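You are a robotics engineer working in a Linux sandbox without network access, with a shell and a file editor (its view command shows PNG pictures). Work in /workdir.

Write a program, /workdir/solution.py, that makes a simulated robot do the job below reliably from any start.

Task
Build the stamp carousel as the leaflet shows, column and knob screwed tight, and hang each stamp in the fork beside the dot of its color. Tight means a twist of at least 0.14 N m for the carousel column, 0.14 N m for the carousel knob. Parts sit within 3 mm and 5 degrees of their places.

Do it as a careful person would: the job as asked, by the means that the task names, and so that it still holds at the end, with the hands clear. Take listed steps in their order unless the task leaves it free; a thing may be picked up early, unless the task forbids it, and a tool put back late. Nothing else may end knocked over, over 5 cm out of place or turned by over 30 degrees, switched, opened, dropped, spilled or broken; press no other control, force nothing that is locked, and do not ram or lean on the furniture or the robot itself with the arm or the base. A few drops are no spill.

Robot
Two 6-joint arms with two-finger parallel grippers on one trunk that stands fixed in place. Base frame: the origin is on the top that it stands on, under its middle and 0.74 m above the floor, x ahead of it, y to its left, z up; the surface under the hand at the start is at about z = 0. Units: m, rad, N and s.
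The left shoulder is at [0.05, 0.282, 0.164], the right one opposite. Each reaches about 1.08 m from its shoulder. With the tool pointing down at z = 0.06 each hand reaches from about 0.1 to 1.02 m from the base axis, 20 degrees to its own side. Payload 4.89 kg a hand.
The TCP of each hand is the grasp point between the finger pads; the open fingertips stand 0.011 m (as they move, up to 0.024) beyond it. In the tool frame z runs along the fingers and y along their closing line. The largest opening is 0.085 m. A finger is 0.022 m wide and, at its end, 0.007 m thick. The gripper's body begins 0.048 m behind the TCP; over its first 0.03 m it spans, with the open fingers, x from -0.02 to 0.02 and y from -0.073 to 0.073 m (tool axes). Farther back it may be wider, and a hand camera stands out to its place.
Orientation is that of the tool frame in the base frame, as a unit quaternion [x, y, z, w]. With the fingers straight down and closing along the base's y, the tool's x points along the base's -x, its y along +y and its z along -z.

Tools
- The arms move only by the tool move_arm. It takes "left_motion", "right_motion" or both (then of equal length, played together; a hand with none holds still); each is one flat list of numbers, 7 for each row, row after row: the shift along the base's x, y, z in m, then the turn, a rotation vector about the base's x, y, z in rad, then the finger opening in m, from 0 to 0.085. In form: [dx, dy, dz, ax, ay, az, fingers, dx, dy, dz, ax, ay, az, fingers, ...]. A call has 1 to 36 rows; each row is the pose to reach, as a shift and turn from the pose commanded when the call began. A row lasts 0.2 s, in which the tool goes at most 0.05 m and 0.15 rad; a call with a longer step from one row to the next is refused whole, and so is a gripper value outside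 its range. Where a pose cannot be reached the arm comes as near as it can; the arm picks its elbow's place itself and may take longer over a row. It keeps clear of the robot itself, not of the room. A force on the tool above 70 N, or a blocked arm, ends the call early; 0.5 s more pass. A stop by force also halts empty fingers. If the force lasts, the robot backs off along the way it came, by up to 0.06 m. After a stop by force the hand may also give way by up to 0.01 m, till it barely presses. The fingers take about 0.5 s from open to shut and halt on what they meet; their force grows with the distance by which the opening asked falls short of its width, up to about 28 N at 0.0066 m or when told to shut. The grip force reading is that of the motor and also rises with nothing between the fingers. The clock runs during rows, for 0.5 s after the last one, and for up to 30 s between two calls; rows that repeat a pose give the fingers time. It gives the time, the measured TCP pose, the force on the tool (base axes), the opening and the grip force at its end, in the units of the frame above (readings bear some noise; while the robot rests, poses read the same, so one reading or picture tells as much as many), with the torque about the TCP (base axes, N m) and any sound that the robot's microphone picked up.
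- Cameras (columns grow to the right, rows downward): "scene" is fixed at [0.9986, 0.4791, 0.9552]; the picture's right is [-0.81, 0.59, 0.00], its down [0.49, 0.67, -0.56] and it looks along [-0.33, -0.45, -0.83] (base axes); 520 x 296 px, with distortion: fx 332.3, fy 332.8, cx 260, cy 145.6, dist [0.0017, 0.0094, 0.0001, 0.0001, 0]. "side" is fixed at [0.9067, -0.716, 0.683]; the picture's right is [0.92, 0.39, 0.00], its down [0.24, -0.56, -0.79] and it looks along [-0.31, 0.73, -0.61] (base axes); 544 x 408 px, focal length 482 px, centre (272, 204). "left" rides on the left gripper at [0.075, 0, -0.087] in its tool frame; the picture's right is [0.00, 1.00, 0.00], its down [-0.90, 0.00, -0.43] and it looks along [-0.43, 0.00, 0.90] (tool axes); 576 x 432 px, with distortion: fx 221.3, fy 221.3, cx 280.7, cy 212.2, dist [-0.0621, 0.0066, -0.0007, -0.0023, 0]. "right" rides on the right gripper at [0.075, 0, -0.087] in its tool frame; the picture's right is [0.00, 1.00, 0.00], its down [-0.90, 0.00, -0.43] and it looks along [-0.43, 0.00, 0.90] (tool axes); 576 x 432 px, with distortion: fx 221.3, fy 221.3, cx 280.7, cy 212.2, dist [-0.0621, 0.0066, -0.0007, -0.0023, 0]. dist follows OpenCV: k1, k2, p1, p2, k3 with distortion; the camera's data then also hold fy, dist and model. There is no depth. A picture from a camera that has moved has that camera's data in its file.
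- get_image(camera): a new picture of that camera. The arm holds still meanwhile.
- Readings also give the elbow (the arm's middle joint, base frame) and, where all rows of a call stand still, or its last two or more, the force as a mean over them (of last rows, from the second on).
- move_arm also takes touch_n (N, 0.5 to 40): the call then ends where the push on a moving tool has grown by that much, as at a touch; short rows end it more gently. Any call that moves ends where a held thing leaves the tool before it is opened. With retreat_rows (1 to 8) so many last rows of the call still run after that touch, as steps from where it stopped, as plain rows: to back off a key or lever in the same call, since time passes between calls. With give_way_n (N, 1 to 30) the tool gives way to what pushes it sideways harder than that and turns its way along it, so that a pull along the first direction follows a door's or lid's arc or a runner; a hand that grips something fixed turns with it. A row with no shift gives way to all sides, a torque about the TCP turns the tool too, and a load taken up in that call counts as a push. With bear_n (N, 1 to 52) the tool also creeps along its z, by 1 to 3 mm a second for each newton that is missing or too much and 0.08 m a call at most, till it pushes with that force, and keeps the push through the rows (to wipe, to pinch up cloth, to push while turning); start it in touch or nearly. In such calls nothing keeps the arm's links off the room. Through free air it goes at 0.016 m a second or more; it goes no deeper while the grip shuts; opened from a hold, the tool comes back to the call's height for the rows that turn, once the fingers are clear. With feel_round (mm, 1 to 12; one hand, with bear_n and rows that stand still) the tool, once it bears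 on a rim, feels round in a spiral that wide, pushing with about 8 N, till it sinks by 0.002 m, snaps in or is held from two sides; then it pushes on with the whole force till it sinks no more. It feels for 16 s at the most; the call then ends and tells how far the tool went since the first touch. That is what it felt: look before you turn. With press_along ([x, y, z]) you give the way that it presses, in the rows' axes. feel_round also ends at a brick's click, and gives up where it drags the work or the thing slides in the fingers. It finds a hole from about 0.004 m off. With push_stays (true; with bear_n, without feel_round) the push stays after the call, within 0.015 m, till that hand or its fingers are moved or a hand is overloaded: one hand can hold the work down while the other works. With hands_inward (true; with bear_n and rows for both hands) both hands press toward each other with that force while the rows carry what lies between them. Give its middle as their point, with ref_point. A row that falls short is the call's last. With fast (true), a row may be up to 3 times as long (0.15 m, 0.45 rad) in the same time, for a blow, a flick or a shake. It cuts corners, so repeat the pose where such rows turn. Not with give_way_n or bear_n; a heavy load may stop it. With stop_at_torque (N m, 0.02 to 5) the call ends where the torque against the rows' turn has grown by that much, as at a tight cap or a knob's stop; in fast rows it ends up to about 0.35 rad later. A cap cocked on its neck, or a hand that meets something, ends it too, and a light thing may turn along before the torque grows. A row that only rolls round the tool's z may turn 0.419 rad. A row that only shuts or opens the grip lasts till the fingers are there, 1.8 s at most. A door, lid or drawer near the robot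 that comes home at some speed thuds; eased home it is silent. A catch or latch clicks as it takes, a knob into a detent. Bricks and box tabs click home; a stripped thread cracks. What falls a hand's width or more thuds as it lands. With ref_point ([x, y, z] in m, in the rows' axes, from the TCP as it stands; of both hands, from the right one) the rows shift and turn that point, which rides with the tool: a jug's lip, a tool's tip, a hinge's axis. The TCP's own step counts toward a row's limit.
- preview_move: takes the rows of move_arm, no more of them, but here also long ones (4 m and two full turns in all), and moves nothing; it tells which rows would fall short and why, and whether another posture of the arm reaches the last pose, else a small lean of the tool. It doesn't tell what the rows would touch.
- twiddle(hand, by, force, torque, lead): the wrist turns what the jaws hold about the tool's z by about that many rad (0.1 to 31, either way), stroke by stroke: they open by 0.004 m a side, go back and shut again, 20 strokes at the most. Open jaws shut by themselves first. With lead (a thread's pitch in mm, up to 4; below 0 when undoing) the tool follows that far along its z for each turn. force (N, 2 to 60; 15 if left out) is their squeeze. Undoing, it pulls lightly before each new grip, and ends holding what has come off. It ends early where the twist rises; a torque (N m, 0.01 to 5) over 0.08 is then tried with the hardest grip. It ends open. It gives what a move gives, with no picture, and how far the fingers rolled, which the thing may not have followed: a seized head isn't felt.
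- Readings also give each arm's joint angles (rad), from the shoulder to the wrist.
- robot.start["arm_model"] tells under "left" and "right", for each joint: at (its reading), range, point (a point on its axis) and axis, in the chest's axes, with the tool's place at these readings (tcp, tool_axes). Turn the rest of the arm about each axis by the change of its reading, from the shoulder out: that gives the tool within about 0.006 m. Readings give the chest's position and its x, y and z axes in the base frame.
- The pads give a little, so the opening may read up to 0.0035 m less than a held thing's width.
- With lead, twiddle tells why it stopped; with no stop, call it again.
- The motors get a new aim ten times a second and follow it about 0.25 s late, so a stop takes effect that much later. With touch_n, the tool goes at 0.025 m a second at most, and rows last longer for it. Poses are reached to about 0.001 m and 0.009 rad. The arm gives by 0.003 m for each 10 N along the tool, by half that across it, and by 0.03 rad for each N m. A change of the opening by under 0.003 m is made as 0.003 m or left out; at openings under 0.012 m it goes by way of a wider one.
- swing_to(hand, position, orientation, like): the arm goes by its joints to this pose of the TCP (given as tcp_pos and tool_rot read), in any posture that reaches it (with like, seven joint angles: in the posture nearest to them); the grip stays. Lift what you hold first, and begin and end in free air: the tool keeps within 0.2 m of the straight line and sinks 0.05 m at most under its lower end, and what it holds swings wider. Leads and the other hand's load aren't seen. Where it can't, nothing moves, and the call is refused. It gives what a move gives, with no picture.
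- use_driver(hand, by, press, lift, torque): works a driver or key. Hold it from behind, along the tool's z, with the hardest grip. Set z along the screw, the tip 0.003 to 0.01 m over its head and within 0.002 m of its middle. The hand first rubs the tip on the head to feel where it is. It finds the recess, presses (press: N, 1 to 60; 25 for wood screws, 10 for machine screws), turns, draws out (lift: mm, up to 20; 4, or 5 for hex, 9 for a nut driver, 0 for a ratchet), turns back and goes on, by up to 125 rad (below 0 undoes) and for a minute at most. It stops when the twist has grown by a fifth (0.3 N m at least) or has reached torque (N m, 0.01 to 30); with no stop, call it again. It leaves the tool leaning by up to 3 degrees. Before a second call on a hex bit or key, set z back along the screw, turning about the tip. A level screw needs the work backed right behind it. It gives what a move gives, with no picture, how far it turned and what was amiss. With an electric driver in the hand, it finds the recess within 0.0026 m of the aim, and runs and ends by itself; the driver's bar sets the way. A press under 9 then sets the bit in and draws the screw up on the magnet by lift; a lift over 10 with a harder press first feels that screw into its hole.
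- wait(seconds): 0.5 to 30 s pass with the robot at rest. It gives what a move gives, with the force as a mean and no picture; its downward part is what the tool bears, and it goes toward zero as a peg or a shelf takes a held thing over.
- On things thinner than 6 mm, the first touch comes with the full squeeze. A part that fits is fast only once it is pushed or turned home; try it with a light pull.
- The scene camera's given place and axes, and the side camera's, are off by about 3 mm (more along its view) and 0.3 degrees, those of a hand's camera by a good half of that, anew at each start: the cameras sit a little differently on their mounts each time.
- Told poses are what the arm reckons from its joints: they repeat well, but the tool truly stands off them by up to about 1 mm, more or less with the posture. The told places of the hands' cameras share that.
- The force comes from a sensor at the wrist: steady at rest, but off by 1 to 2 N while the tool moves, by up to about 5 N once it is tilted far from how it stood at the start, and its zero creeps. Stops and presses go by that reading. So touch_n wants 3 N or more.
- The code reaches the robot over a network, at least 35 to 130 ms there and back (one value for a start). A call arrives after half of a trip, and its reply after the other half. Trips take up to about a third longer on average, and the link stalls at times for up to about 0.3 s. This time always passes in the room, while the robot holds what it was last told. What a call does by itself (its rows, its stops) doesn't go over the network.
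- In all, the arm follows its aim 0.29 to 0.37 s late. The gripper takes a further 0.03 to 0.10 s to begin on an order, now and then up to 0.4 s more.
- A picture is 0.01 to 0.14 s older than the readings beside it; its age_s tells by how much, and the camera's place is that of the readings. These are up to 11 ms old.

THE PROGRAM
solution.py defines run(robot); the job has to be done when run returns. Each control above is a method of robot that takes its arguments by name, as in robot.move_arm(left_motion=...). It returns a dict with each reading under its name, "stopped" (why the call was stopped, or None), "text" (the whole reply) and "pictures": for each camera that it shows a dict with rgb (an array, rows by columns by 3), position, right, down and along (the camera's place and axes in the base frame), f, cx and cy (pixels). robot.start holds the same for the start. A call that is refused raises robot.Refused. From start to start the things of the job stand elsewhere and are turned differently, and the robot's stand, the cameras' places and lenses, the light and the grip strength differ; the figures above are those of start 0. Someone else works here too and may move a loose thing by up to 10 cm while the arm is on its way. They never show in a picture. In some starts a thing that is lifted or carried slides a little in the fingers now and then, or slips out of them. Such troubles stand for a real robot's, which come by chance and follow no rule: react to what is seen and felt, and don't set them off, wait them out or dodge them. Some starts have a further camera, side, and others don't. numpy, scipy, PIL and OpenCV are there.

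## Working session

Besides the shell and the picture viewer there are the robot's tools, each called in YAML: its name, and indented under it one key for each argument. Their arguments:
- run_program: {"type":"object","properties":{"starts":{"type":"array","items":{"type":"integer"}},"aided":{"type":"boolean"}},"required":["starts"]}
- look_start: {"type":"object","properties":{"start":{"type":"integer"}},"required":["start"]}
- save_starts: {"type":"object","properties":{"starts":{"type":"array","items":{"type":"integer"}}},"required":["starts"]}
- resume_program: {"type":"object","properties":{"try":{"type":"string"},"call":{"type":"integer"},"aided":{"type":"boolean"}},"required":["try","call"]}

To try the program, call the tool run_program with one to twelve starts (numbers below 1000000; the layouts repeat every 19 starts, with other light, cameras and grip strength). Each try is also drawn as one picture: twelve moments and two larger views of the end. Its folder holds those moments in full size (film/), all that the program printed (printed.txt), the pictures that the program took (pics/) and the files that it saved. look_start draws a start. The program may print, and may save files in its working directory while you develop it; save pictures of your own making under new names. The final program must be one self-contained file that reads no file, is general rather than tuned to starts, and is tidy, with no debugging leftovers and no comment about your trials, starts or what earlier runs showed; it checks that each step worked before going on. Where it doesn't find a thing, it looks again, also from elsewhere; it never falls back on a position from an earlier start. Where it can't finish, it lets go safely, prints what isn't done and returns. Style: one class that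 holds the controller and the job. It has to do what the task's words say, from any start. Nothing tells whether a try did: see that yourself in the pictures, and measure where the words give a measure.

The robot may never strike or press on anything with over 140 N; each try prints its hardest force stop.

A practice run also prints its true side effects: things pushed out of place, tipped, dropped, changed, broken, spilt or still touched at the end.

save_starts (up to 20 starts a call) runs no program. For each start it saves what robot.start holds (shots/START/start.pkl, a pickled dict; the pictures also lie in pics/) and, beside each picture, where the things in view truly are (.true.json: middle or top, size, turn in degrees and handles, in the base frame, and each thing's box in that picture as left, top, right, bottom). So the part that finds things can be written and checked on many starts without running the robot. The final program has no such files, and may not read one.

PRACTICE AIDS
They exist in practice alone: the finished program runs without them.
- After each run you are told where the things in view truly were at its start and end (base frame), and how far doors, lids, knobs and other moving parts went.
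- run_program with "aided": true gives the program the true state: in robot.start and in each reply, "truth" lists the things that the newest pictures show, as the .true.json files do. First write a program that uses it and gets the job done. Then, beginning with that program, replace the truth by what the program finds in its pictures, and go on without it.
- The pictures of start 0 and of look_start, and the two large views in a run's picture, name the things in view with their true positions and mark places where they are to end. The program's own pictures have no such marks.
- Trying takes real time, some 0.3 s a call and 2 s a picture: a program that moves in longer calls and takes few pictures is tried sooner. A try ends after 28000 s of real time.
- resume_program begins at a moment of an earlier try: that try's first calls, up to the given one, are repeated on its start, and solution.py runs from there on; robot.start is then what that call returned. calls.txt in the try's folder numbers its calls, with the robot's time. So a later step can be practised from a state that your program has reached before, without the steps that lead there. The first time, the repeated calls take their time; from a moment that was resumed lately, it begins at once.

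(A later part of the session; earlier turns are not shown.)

View /workdir/pics/m_left.png

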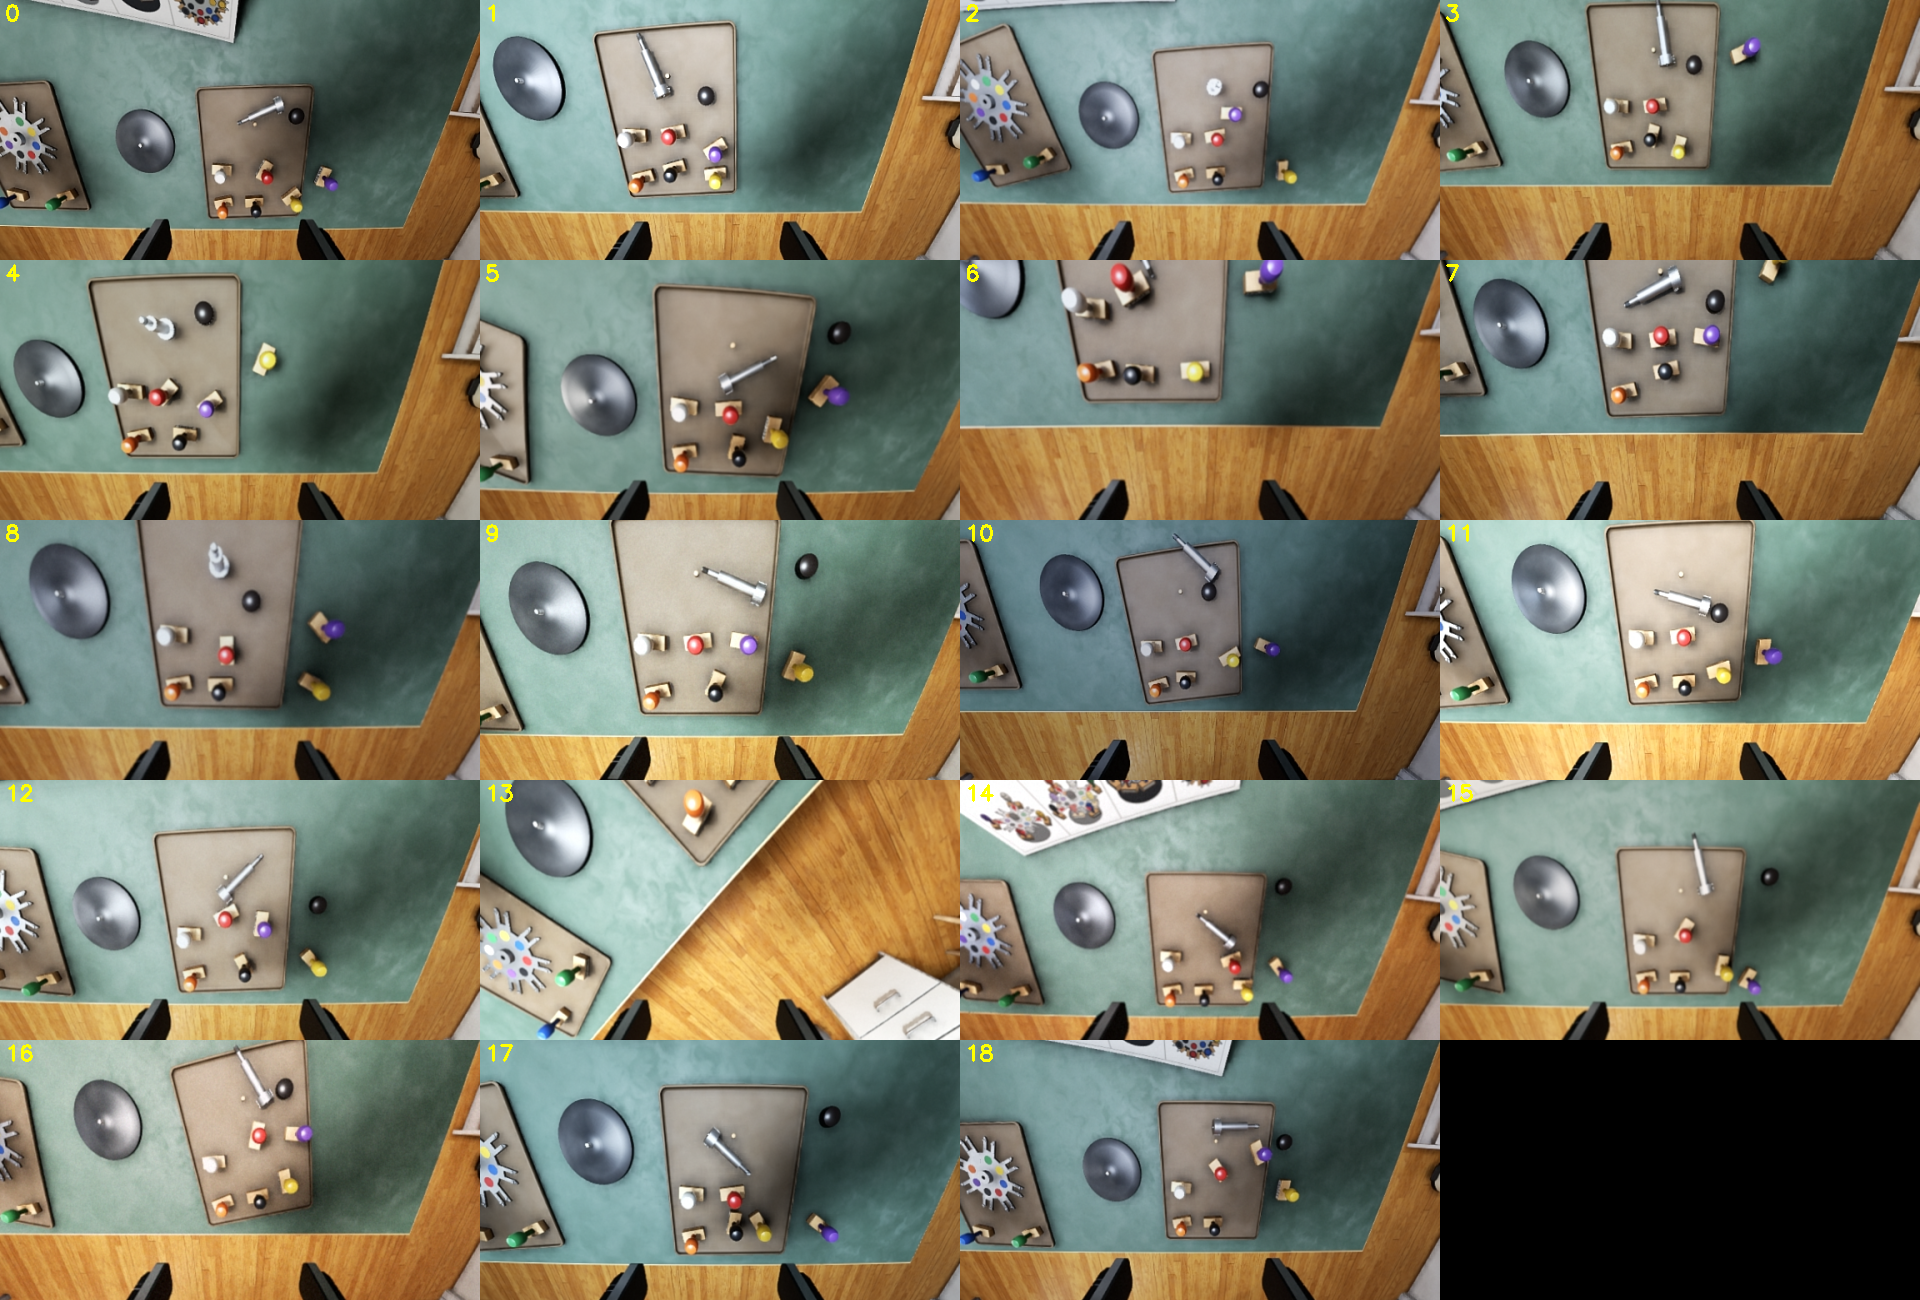

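View /workdir/pics/m_scene.png

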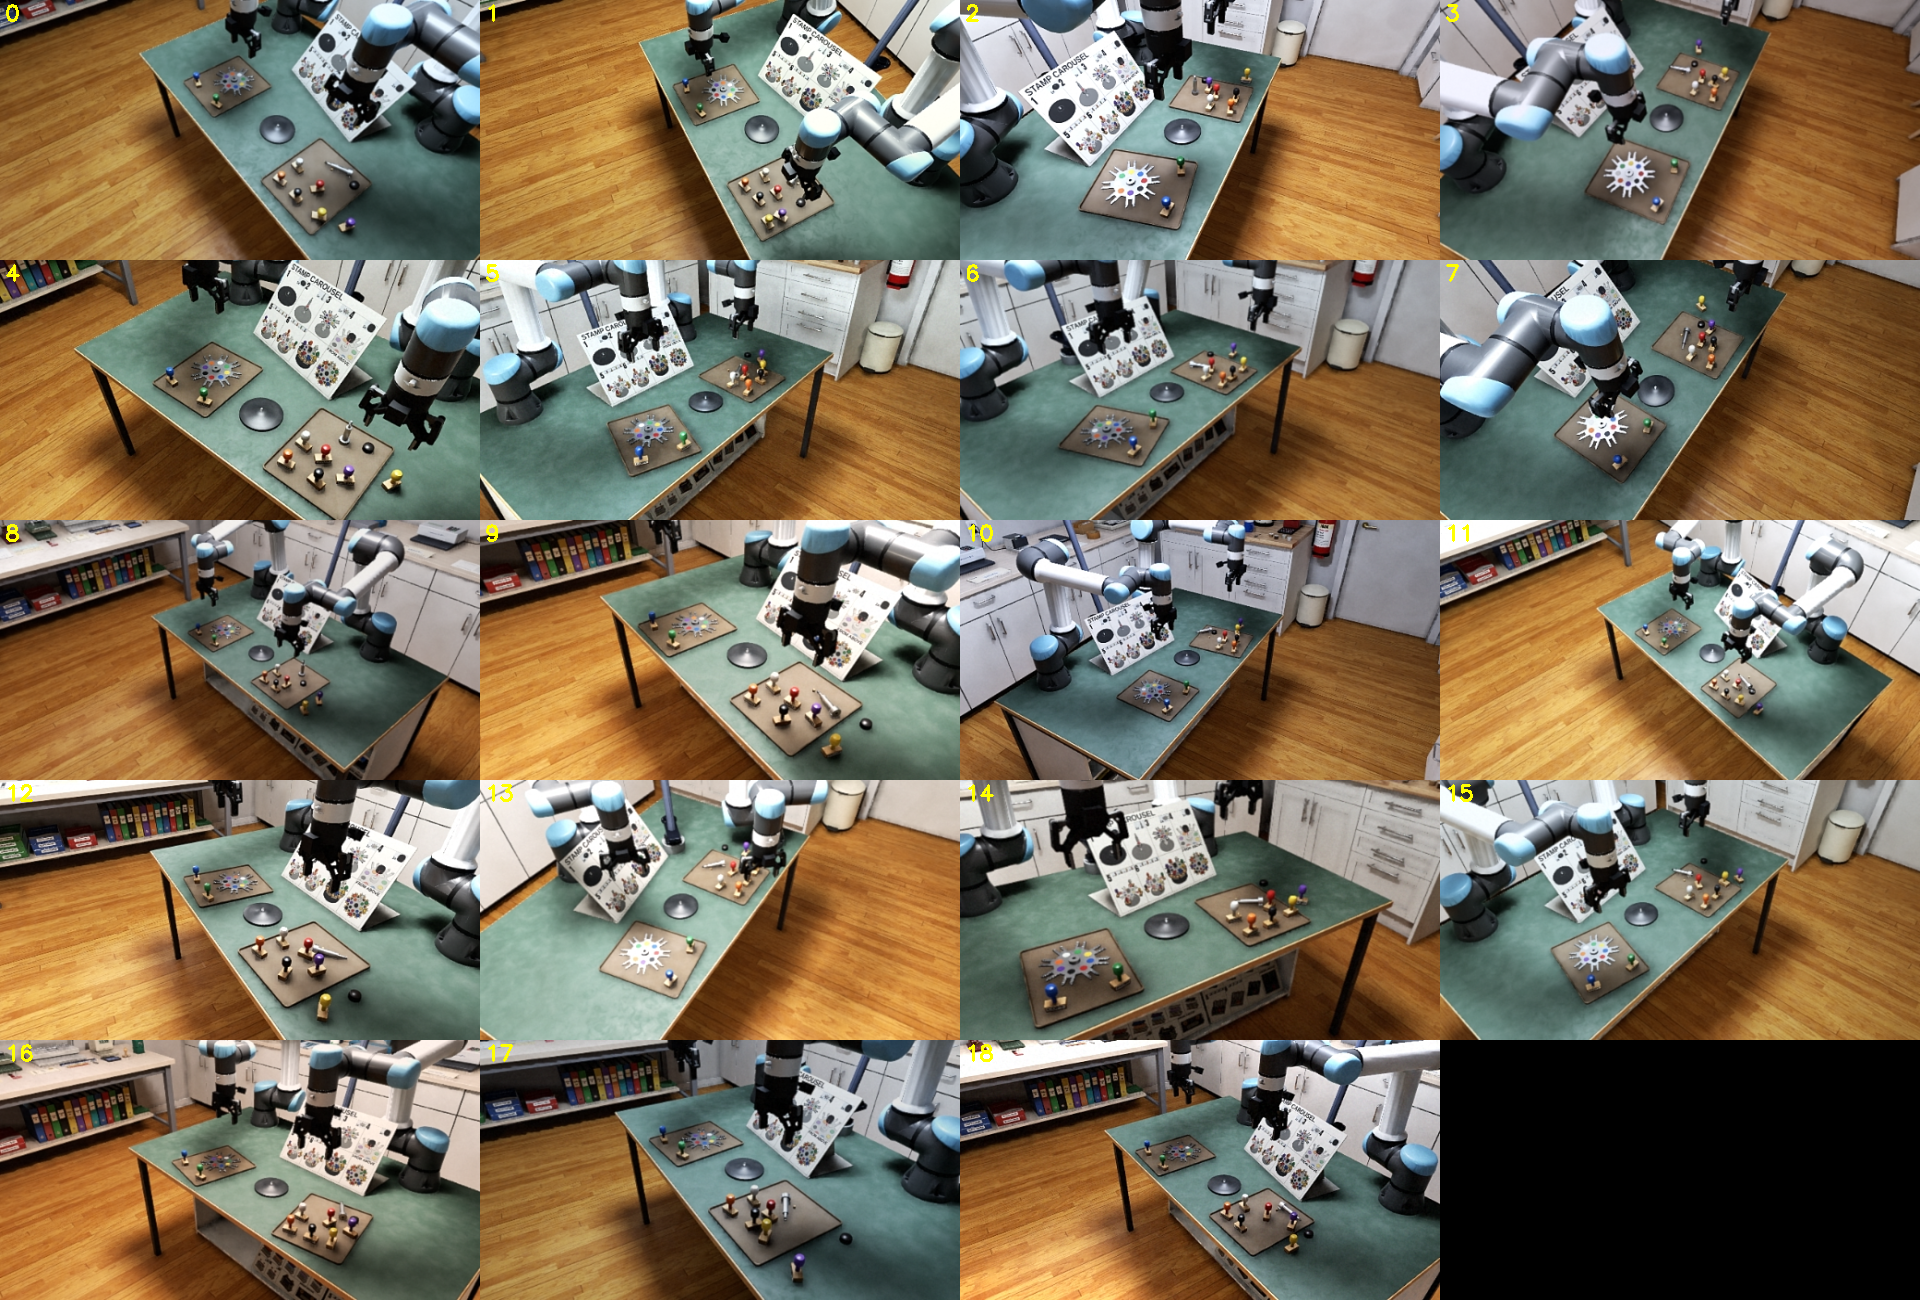

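```bash
cd /workdir; mkdir -p dev; cat > dev/base.py <<'E'
import numpy as np, cv2, pickle
from scipy.spatial.transform import Rotation as Rot
def down(yaw=0.0):
    return Rot.from_euler('z',yaw).as_matrix()@np.diag([-1.,1.,-1.])
def rot(axis,a): 
    axis=np.asarray(axis,float); return Rot.from_rotvec(axis/np.linalg.norm(axis)*a).as_matrix()
class Ctl:
    def __init__(s,robot):
        s.r=robot; s.last=robot.start; s.op={h:min(.085,robot.start[h+'_opening']) for h in('left','right')}
        s.n=0
    def pose(s,h):
        return np.array(s.last[h+'_tcp_pos']),Rot.from_quat(s.last[h+'_tool_rot']).as_matrix()
    def go(s,h,p=None,R=None,op=None,v=.04,w=.14,hold=0,rv=None,show=False,**kw):
        p0,R0=s.pose(h)
        d=np.zeros(3) if p is None else np.array(p)-p0
        if rv is None: rv=np.zeros(3) if R is None else Rot.from_matrix(R@R0.T).as_rotvec()
        rv=np.array(rv,float)
        if op is not None: s.op[h]=op
        n=max(1,int(np.ceil(max(np.linalg.norm(d)/v,np.linalg.norm(rv)/w))))
        while n>0:
            m=min(n,36-hold)
            rows=[[*(d*(i+1)/n),*(rv*(i+1)/n),s.op[h]] for i in range(m)]
            if m==n: rows+=[rows[-1]]*hold
            s.last=s.r.move_arm(**{h+'_motion':[float(x) for r in rows for x in r]},**kw)
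            if s.last['stopped'] or show: print(s.last['text'])
            if s.last['stopped']: break
            d=d*(n-m)/n; rv=rv*(n-m)/n; n-=m
        return s.last
    def snap(s,c,name):
        r=s.r.get_image(camera=c)
        pickle.dump(r,open(name+'.pkl','wb'))
        return r
    def campose(s,h,target,dist,R):
        al=R@np.array([-.43,0,.903]); c=np.array(target)-al*dist
        return c-R@np.array([.075,0,-.087])
E
cat dev/base.py > solution.py; cat >> solution.py <<'E'
def run(robot):
    c=Ctl(robot)
    T={t['name']:t for t in robot.start['truth']} if isinstance(robot.start['truth'],list) else robot.start['truth']
    print(robot.start['truth'])
    r=c.go('right',[.55,-.35,.35],show=True)
    print(r.keys(), r['pictures'].keys())
    c.go('left',[.55,.15,.33])
    c.go('left',rv=[0,0,np.radians(168)],show=True)
    R=rot([0,0,1],np.radians(-12))@rot([0,1,0],np.radians(29))@down(np.pi)
    ctr=np.array([.202,.064,.133]); u=np.array([np.cos(np.radians(78)),np.sin(np.radians(78)),0])
    vv=rot([0,0,1],np.radians(-12))@np.array([-.589,0,.808])
    c.go('left',c.campose('left',ctr,.28,R),R,show=True)
    r=c.snap('left','leaf_all'); print(r.keys(), r['text'])
    k=0
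    for b in (.05,-.05):
      for a in (-.12,0,.12):
        c.go('left',c.campose('left',ctr+u*a+vv*b,.17,R),R)
        c.snap('left',f'leaf_{k}'); k+=1
E
```

```text
(no output)
```

run_program:
  starts: [0]
  aided: true

```text
start 0: the program ran to its end; ended at 17 s after 17 calls; force stops 0; side effects: none; picture: runs/003_start0/film.png
truly, at the start (base frame, m): carousel foot middle [0.512, 0.052, 0.016], turned 146.0 degrees; carousel wheel middle [0.496, -0.25, 0.012], turned 109.0 degrees; paid stamp middle [0.57, 0.32, 0.038], turned -28.0 degrees; copy stamp middle [0.63, -0.321, 0.038], turned 77.0 degrees; draft stamp middle [0.632, 0.391, 0.038], turned 131.0 degrees; posted stamp middle [0.632, -0.176, 0.038], turned 104.0 degrees; entered stamp middle [0.568, 0.223, 0.038], turned 86.0 degrees; overdue stamp middle [0.648, 0.226, 0.038], turned 102.0 degrees; filed stamp middle [0.585, 0.463, 0.034], turned -16.0 degrees; void stamp middle [0.645, 0.3, 0.038], turned 94.0 degrees; carousel column middle [0.456, 0.303, 0.014], turned -145.0 degrees; carousel knob middle [0.46, 0.382, 0.014], turned 87.0 degrees; stamp tray middle [0.55, 0.297, 0.007], turned 92.0 degrees; wheel tray middle [0.531, -0.25, 0.006], turned 89.0 degrees; carousel leaflet middle [0.202, 0.064, 0.133], turned 78.0 degrees
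truly, at the end (base frame, m): carousel foot middle [0.512, 0.052, 0.016], turned 146.0 degrees; carousel wheel middle [0.496, -0.25, 0.012], turned 109.0 degrees; paid stamp middle [0.57, 0.32, 0.038], turned -28.0 degrees; copy stamp middle [0.63, -0.321, 0.038], turned 77.0 degrees; draft stamp middle [0.632, 0.391, 0.038], turned 131.0 degrees; posted stamp middle [0.632, -0.176, 0.038], turned 104.0 degrees; entered stamp middle [0.568, 0.223, 0.038], turned 86.0 degrees; overdue stamp middle [0.648, 0.226, 0.038], turned 102.0 degrees; filed stamp middle [0.585, 0.463, 0.034], turned -16.0 degrees; void stamp middle [0.645, 0.3, 0.038], turned 94.0 degrees; carousel column middle [0.456, 0.303, 0.014], turned -145.0 degrees; carousel knob middle [0.46, 0.382, 0.014], turned 87.0 degrees; stamp tray middle [0.55, 0.297, 0.007], turned 92.0 degrees; carousel leaflet middle [0.202, 0.064, 0.133], turned 78.0 degrees; wheel tray middle [0.531, -0.25, 0.006], turned 89.0 degrees
 about the tool's z of: [3.142, -2.793]
chest position: [-0.0001, 0.0001, 0.1641]
chest axes: [[1.0, -0.0001, 0.0], [0.0001, 1.0, 0.0], [0.0, 0.0, 1.0]]
dict_keys(['stopped', 'text', 'time', 'left_tcp_pos', 'left_tool_rot', 'left_ft_force', 'left_moment', 'left_opening', 'left_grasp_force', 'left_joint angles', 'left_elbow', 'right_tcp_pos', 'right_tool_rot', 'right_ft_force', 'right_moment', 'right_opening', 'right_grasp_force', 'right_joint angles', 'right_elbow', "right joints allow a turn about the tool's z of", 'chest position', 'chest axes', 'truth', 'pictures']) dict_keys([])
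time: 9.9
left_tcp_pos: [0.5499, 0.1513, 0.3301]
left_tool_rot: [0.986, -0.169, -0.001, 0.001]
left_ft_force: [-0.4, -0.2, -0.2]
left_moment: [0.03, -0.07, 0.01]
left_opening: 0.0852
left_grasp_force: 0.1
left_joint angles: [0.258, 0.12, 0.0, 1.485, 1.604, 1.569, 3.06]
left_elbow: [0.1069, 0.3998, 0.586]
left hand out of reach, approached as far as the arm can: row 21 (row 21: joint 6 at its end (1 is at the shoulder); short by 0.001 m and 0.122 rad)
right_tcp_pos: [0.5499, -0.3498, 0.3498]
right_tool_rot: [0.0, 1.0, 0.0, 0.0]
right_ft_force: [-0.5, -0.1, -0.6]
right_moment: [0.01, -0.04, -0.01]
right_opening: 0.0852
right_grasp_force: 0.1
right_joint angles: [-0.133, -0.037, 0.0, 1.599, 1.562, 1.571, -0.131]
right_elbow: [0.046, -0.4111, 0.5891]
left joints allow a turn about the tool's z of: [6.109, 0.0]
chest position: [-0.0001, 0.0001, 0.1641]
chest axes: [[1.0, 0.0, 0.0], [0.0, 1.0, 0.0], [0.0, 0.0, 1.0]]
time: 10.8
left_tcp_pos: [0.5421, 0.1494, 0.3277]
left_tool_rot: [0.986, -0.169, -0.007, 0.003]
left_ft_force: [0.7, -0.2, 0.1]
left_moment: [0.02, 0.08, 0.01]
left_opening: 0.0852
left_grasp_force: 0.1
left_joint angles: [0.264, 0.112, 0.0, 1.499, 1.597, 1.564, 3.065]
left_elbow: [0.1041, 0.4011, 0.586]
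left hand out of reach, approached as far as the arm can: row 1 (row 1: joint 6 at its end (1 is at the shoulder); short by 0.03 m and 0.052 rad)
right_tcp_pos: [0.5499, -0.3498, 0.3498]
right_tool_rot: [0.0, 1.0, 0.0, 0.0]
right_ft_force: [-0.3, -0.3, -0.6]
right_moment: [0.05, -0.03, 0.0]
right_opening: 0.0852
right_grasp_force: 0.0
right_joint angles: [-0.133, -0.037, 0.0, 1.599, 1.562, 1.571, -0.131]
right_elbow: [0.046, -0.4111, 0.5891]
left joints allow a turn about the tool's z of: [6.109, 0.0]
chest position: [-0.0001, 0.0001, 0.1641]
chest axes: [[1.0, 0.0, 0.0], [0.0, 1.0, 0.0], [0.0, 0.0, 1.0]]
dict_keys(['stopped', 'text', 'taken', 'truth', 'pictures']) taken
```

```bash
cd /workdir; ls -R runs/003_start0 | head -60; cat runs/003_start0/calls.txt | cut -c1-200
sed -i "s/if s.last\['stopped'\] or show: print/if s.last['stopped'] or show or 'out of reach' in s.last['text']: print/" dev/base.py
cat dev/base.py > solution.py; cat >> solution.py <<'E'
def run(robot):
    c=Ctl(robot)
    r=c.go('right',[.55,-.35,.35])
    c.go('left',[.55,.10,.33])
    c.go('left',rv=[0,0,np.radians(-178)])
    R=rot([0,0,1],np.radians(0))@rot([0,1,0],np.radians(25))@down(np.pi)
    ctr=np.array([.202,.064,.133]); u=np.array([np.cos(np.radians(78)),np.sin(np.radians(78)),0])
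    vv=rot([0,0,1],np.radians(-12))@np.array([-.589,0,.808])
    c.go('left',c.campose('left',ctr,.28,R),R)
    r=c.snap('left','leaf_all')
    k=0
    for b in (.05,-.03):
      for a in (-.12,0,.12):
        c.go('left',c.campose('left',ctr+u*a+vv*b,.18,R),R)
        c.snap('left',f'leaf_{k}'); k+=1
E
```

```text
runs/003_start0:
calls.txt
film
film.png
leaf_0.pkl
leaf_1.pkl
leaf_2.pkl
leaf_3.pkl
leaf_4.pkl
leaf_5.pkl
leaf_all.pkl
pics
printed.txt
solution.py

runs/003_start0/film:
00_0s.png
01_0s.png
02_10s.png
03_10s.png
04_10s.png
05_10s.png
06_16s.png
07_16s.png
08_16s.png
09_16s.png
10_17s.png
11_17s.png

runs/003_start0/pics:
000_left.json
000_left.png
000_right.json
000_right.png
000_scene.json
000_scene.png
000_side.json
000_side.png
006_left.json
006_left.png
008_left.json
008_left.png
010_left.json
010_left.png
012_left.json
012_left.png
014_left.json
014_left.png
017_left.json
017_left.png
019_left.json
019_left.png
1 1.9 s move_arm
2 4.1 s move_arm
3 9.9 s move_arm
4 10.8 s move_arm
5 10.8 s get_image
6 11.7 s move_arm
7 11.8 s get_image
8 12.7 s move_arm
9 12.7 s get_image
10 13.6 s move_arm
11 13.7 s get_image
12 14.6 s move_arm
13 14.6 s get_image
14 15.5 s move_arm
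15 15.6 s get_image
16 16.5 s move_arm
17 16.5 s get_image
```

run_program:
  starts: [0]
  aided: true

```text
start 0: the program ran to its end; ended at 23 s after 17 calls; force stops 0; side effects: none; picture: runs/004_start0/film.png
truly, at the start (base frame, m): carousel foot middle [0.512, 0.052, 0.016], turned 146.0 degrees; carousel wheel middle [0.496, -0.25, 0.012], turned 109.0 degrees; paid stamp middle [0.57, 0.32, 0.038], turned -28.0 degrees; copy stamp middle [0.63, -0.321, 0.038], turned 77.0 degrees; draft stamp middle [0.632, 0.391, 0.038], turned 131.0 degrees; posted stamp middle [0.632, -0.176, 0.038], turned 104.0 degrees; entered stamp middle [0.568, 0.223, 0.038], turned 86.0 degrees; overdue stamp middle [0.648, 0.226, 0.038], turned 102.0 degrees; filed stamp middle [0.585, 0.463, 0.034], turned -16.0 degrees; void stamp middle [0.645, 0.3, 0.038], turned 94.0 degrees; carousel column middle [0.456, 0.303, 0.014], turned -145.0 degrees; carousel knob middle [0.46, 0.382, 0.014], turned 87.0 degrees; stamp tray middle [0.55, 0.297, 0.007], turned 92.0 degrees; wheel tray middle [0.531, -0.25, 0.006], turned 89.0 degrees; carousel leaflet middle [0.202, 0.064, 0.133], turned 78.0 degrees
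truly, at the end (base frame, m): carousel foot middle [0.512, 0.052, 0.016], turned 146.0 degrees; carousel wheel middle [0.496, -0.25, 0.012], turned 109.0 degrees; paid stamp middle [0.57, 0.32, 0.038], turned -28.0 degrees; copy stamp middle [0.63, -0.321, 0.038], turned 77.0 degrees; draft stamp middle [0.632, 0.391, 0.038], turned 131.0 degrees; posted stamp middle [0.632, -0.176, 0.038], turned 104.0 degrees; entered stamp middle [0.568, 0.223, 0.038], turned 86.0 degrees; overdue stamp middle [0.648, 0.226, 0.038], turned 102.0 degrees; filed stamp middle [0.585, 0.463, 0.034], turned -16.0 degrees; void stamp middle [0.645, 0.3, 0.038], turned 94.0 degrees; carousel column middle [0.456, 0.303, 0.014], turned -145.0 degrees; carousel knob middle [0.46, 0.382, 0.014], turned 87.0 degrees; carousel leaflet middle [0.202, 0.064, 0.133], turned 78.0 degrees; stamp tray middle [0.55, 0.297, 0.007], turned 92.0 degrees; wheel tray middle [0.531, -0.25, 0.006], turned 89.0 degrees
```

```bash
cd /workdir; cat > dev/mont.py <<'E'
import sys,pickle,cv2,numpy as np
# mont.py out scale cols [crop x0,y0,x1,y1] files...
out,sc,cols=sys.argv[1],float(sys.argv[2]),int(sys.argv[3]); fs=sys.argv[4:]
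crop=None
if ',' in fs[0]: crop=[int(x) for x in fs[0].split(',')]; fs=fs[1:]
ims=[]
for f in fs:
    if f.endswith('.pkl'):
        r=pickle.load(open(f,'rb')); im=list(r['pictures'].values())[0]['rgb'][:,:,::-1].copy()
    else: im=cv2.imread(f)
    if crop: im=im[crop[1]:crop[3],crop[0]:crop[2]]
    im=cv2.resize(im,None,fx=sc,fy=sc,interpolation=cv2.INTER_CUBIC if sc>1 else cv2.INTER_AREA)
    cv2.putText(im,f.split('/')[-1][:-4],(5,15),0,0.5,(0,255,255),1)
    ims.append(im)
H=max(i.shape[0] for i in ims);W=max(i.shape[1] for i in ims)
ims=[cv2.copyMakeBorder(i,0,H-i.shape[0],0,W-i.shape[1],0) for i in ims]
while len(ims)%cols: ims.append(ims[0]*0)
cv2.imwrite(out,np.vstack([np.hstack(ims[i:i+cols]) for i in range(0,len(ims),cols)]))
E
python3 dev/mont.py pics/a.png 3 1 60,60,520,330 runs/004_start0/leaf_all.pkl;python3 dev/mont.py pics/b.png 2 2 100,60,500,330 runs/004_start0/leaf_[0235].pkl
```

```text
(no output)
```

View /workdir/pics/a.png

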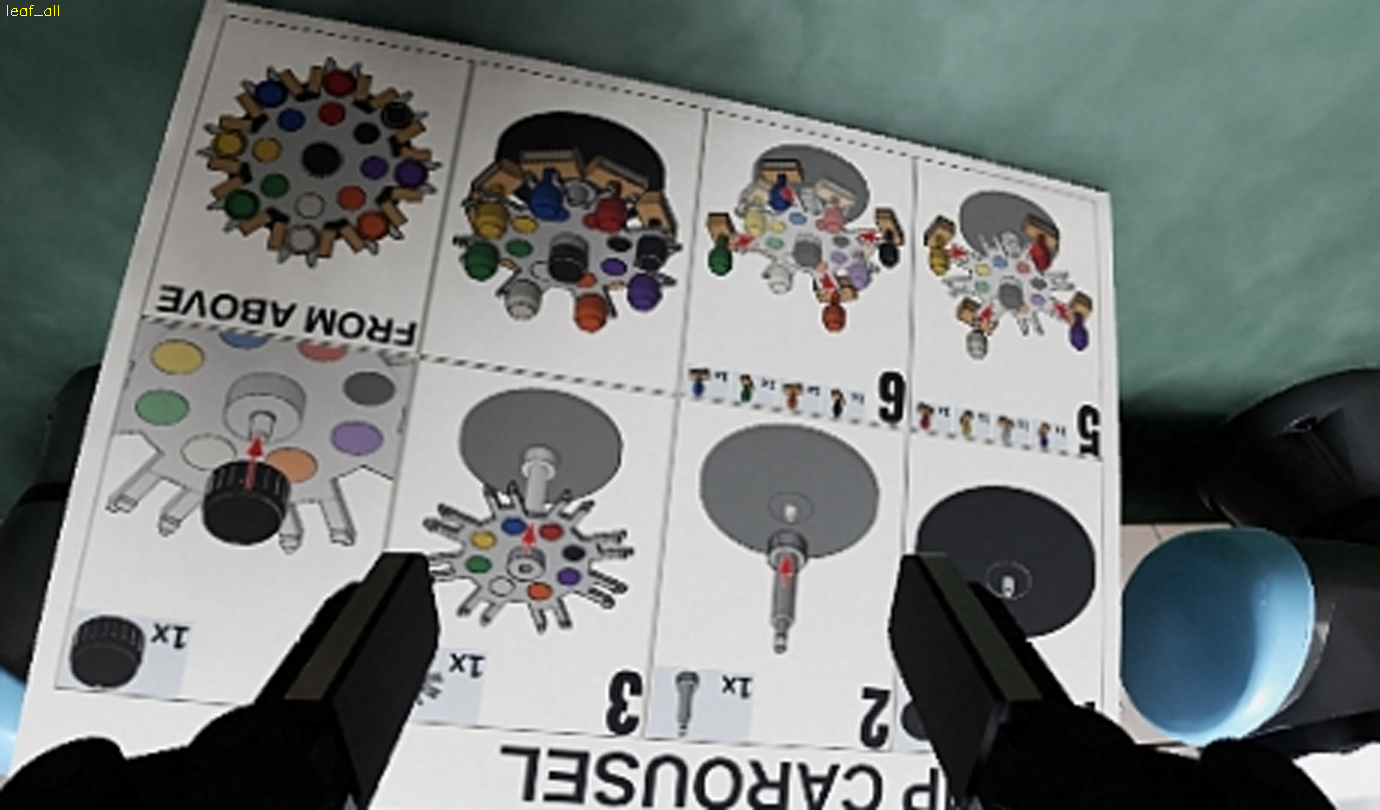

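View /workdir/pics/b.png

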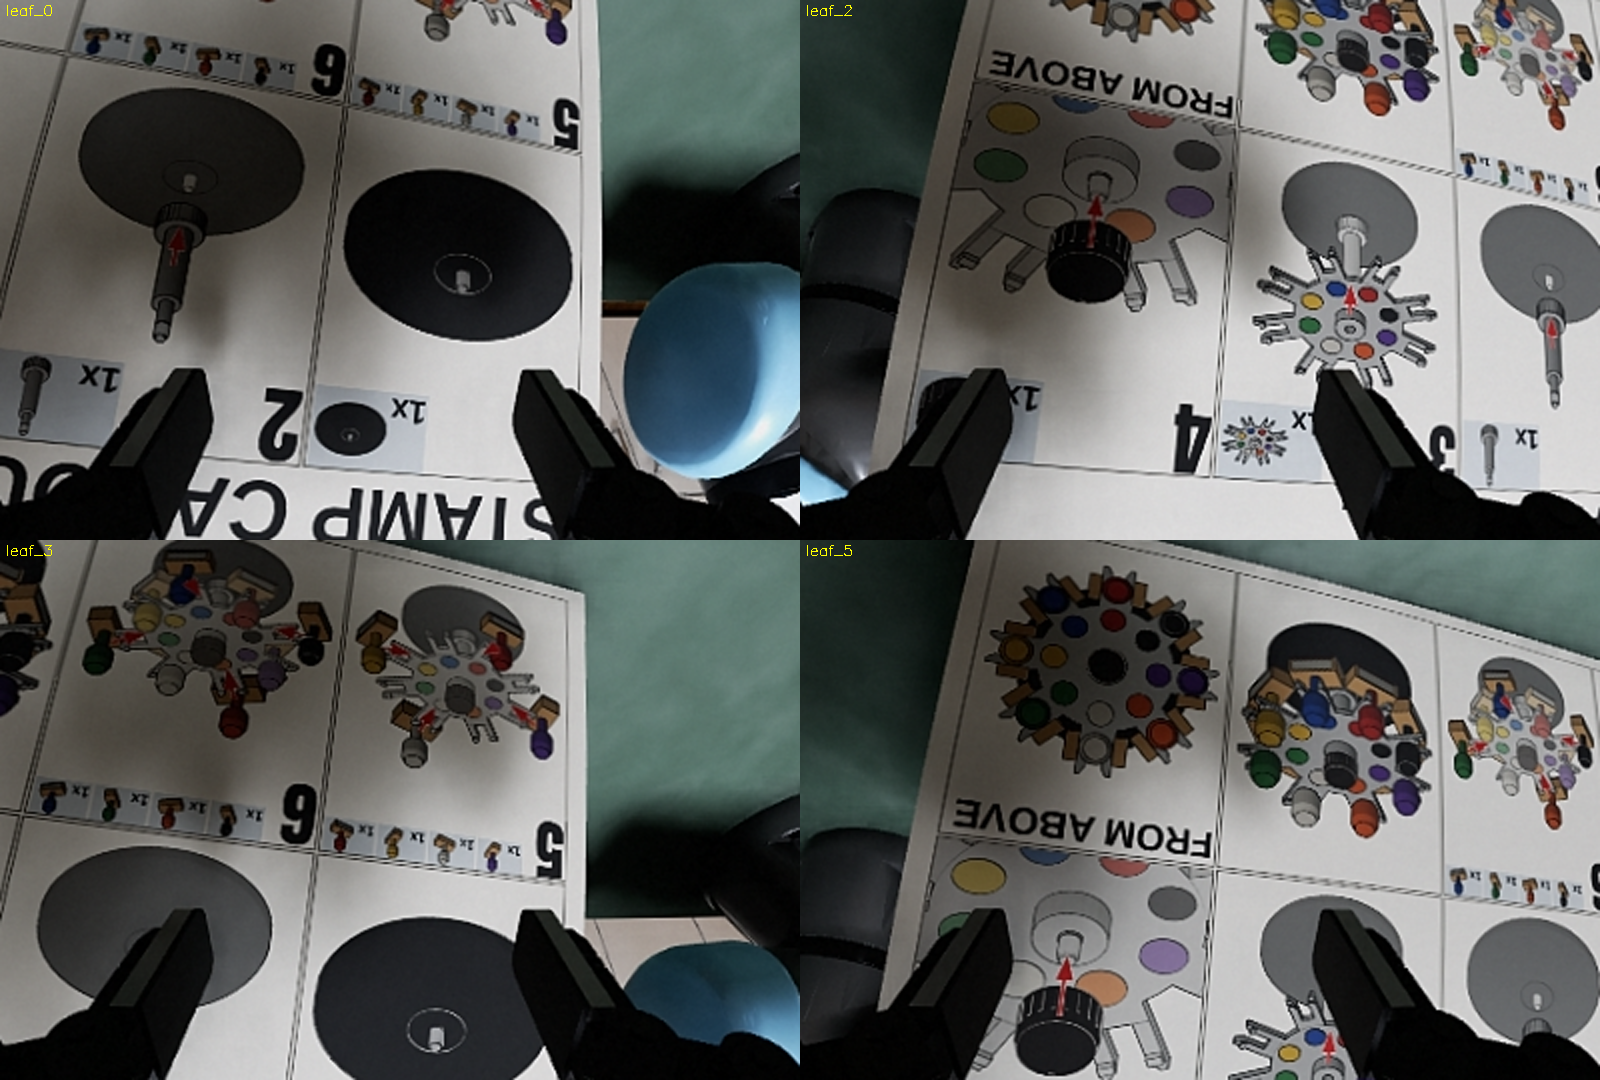

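```bash
cd /workdir; 
cat dev/base.py > solution.py; cat >> solution.py <<'E'
def run(robot):
    c=Ctl(robot)
    def view(h,name,t,d,yaw,tilt):
        R=rot([0,0,1],np.radians(yaw))@rot([0,1,0],np.radians(tilt))@down(0)
        c.go(h,c.campose(h,t,d,R),R); c.snap(h,name)
    W=[.496,-.25,.008]
    view('right','w_top',W,.22,0,25.5)
    view('right','w_top2',W,.15,0,25.5)
    view('right','w_obl',W,.16,0,0)
    view('right','w_obl2',[.496,-.32,.008],.15,0,-20)
    c.go('right',[.55,-.4,.2],down())
    view('right','s_a',[.63,-.321,.038],.2,60,-20)
    view('right','s_b',[.63,-.321,.038],.17,77,-45)
    c.go('right',[.62,-.35,.22])
    view('right','s_c',[.63,-.321,.038],.22,-13,-10)
    view('right','s_d',[.63,-.321,.038],.2,100,0)
    view('right','s_e',[.63,-.321,.038],.2,160,0)
    view('right','s_f',[.63,-.321,.038],.19,167,-40)
    c.go('right',[.62,-.35,.22])
    c.go('right',[.55,-.4,.25],down(.3))
    view('right','f_a',[.512,.052,.016],.2,90,0)
    view('right','f_b',[.512,.052,.02],.16,90,-40)
    c.go('right',[.55,-.3,.3],down(.3))
    view('left','c_a',[.456,.303,.014],.2,0,25.5)
    view('left','c_b',[.456,.303,.014],.15,-55,20)
    view('left','k_a',[.46,.382,.014],.16,-55,-10)
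    view('left','k_b',[.46,.382,.014],.16,-90,-35)
E
```

```text
(no output)
```

run_program:
  starts: [0]

```text
start 0: the program ran to its end; ended at 46 s after 37 calls; force stops 0; side effects: none; picture: runs/005_start0/film.png
truly, at the start (base frame, m): carousel foot middle [0.512, 0.052, 0.016], turned 146.0 degrees; carousel wheel middle [0.496, -0.25, 0.012], turned 109.0 degrees; paid stamp middle [0.57, 0.32, 0.038], turned -28.0 degrees; copy stamp middle [0.63, -0.321, 0.038], turned 77.0 degrees; draft stamp middle [0.632, 0.391, 0.038], turned 131.0 degrees; posted stamp middle [0.632, -0.176, 0.038], turned 104.0 degrees; entered stamp middle [0.568, 0.223, 0.038], turned 86.0 degrees; overdue stamp middle [0.648, 0.226, 0.038], turned 102.0 degrees; filed stamp middle [0.585, 0.463, 0.034], turned -16.0 degrees; void stamp middle [0.645, 0.3, 0.038], turned 94.0 degrees; carousel column middle [0.456, 0.303, 0.014], turned -145.0 degrees; carousel knob middle [0.46, 0.382, 0.014], turned 87.0 degrees; stamp tray middle [0.55, 0.297, 0.007], turned 92.0 degrees; wheel tray middle [0.531, -0.25, 0.006], turned 89.0 degrees; carousel leaflet middle [0.202, 0.064, 0.133], turned 78.0 degrees
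truly, at the end (base frame, m): carousel foot middle [0.512, 0.052, 0.016], turned 146.0 degrees; carousel wheel middle [0.496, -0.25, 0.012], turned 109.0 degrees; paid stamp middle [0.57, 0.32, 0.038], turned -28.0 degrees; copy stamp middle [0.63, -0.321, 0.038], turned 77.0 degrees; draft stamp middle [0.632, 0.391, 0.038], turned 131.0 degrees; posted stamp middle [0.632, -0.176, 0.038], turned 104.0 degrees; entered stamp middle [0.568, 0.223, 0.038], turned 86.0 degrees; overdue stamp middle [0.648, 0.226, 0.038], turned 102.0 degrees; filed stamp middle [0.585, 0.463, 0.034], turned -16.0 degrees; void stamp middle [0.645, 0.3, 0.038], turned 94.0 degrees; carousel column middle [0.456, 0.303, 0.014], turned -145.0 degrees; carousel knob middle [0.46, 0.382, 0.014], turned 87.0 degrees; stamp tray middle [0.55, 0.297, 0.007], turned 92.0 degrees; wheel tray middle [0.531, -0.25, 0.006], turned 89.0 degrees; carousel leaflet middle [0.21, 0.067, 0.133], turned 77.0 degrees
```

```bash
cd /workdir; R=runs/005_start0; cat $R/printed.txt | head -30; python3 dev/mont.py pics/a.png 2 2 90,40,480,340 $R/w_*.pkl;python3 dev/mont.py pics/b.png 3 3 180,120,380,300 $R/s_*.pkl; python3 dev/mont.py pics/c.png 2.4 3 150,110,410,320 $R/[fck]_*.pkl
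```

```text
(no output)
```

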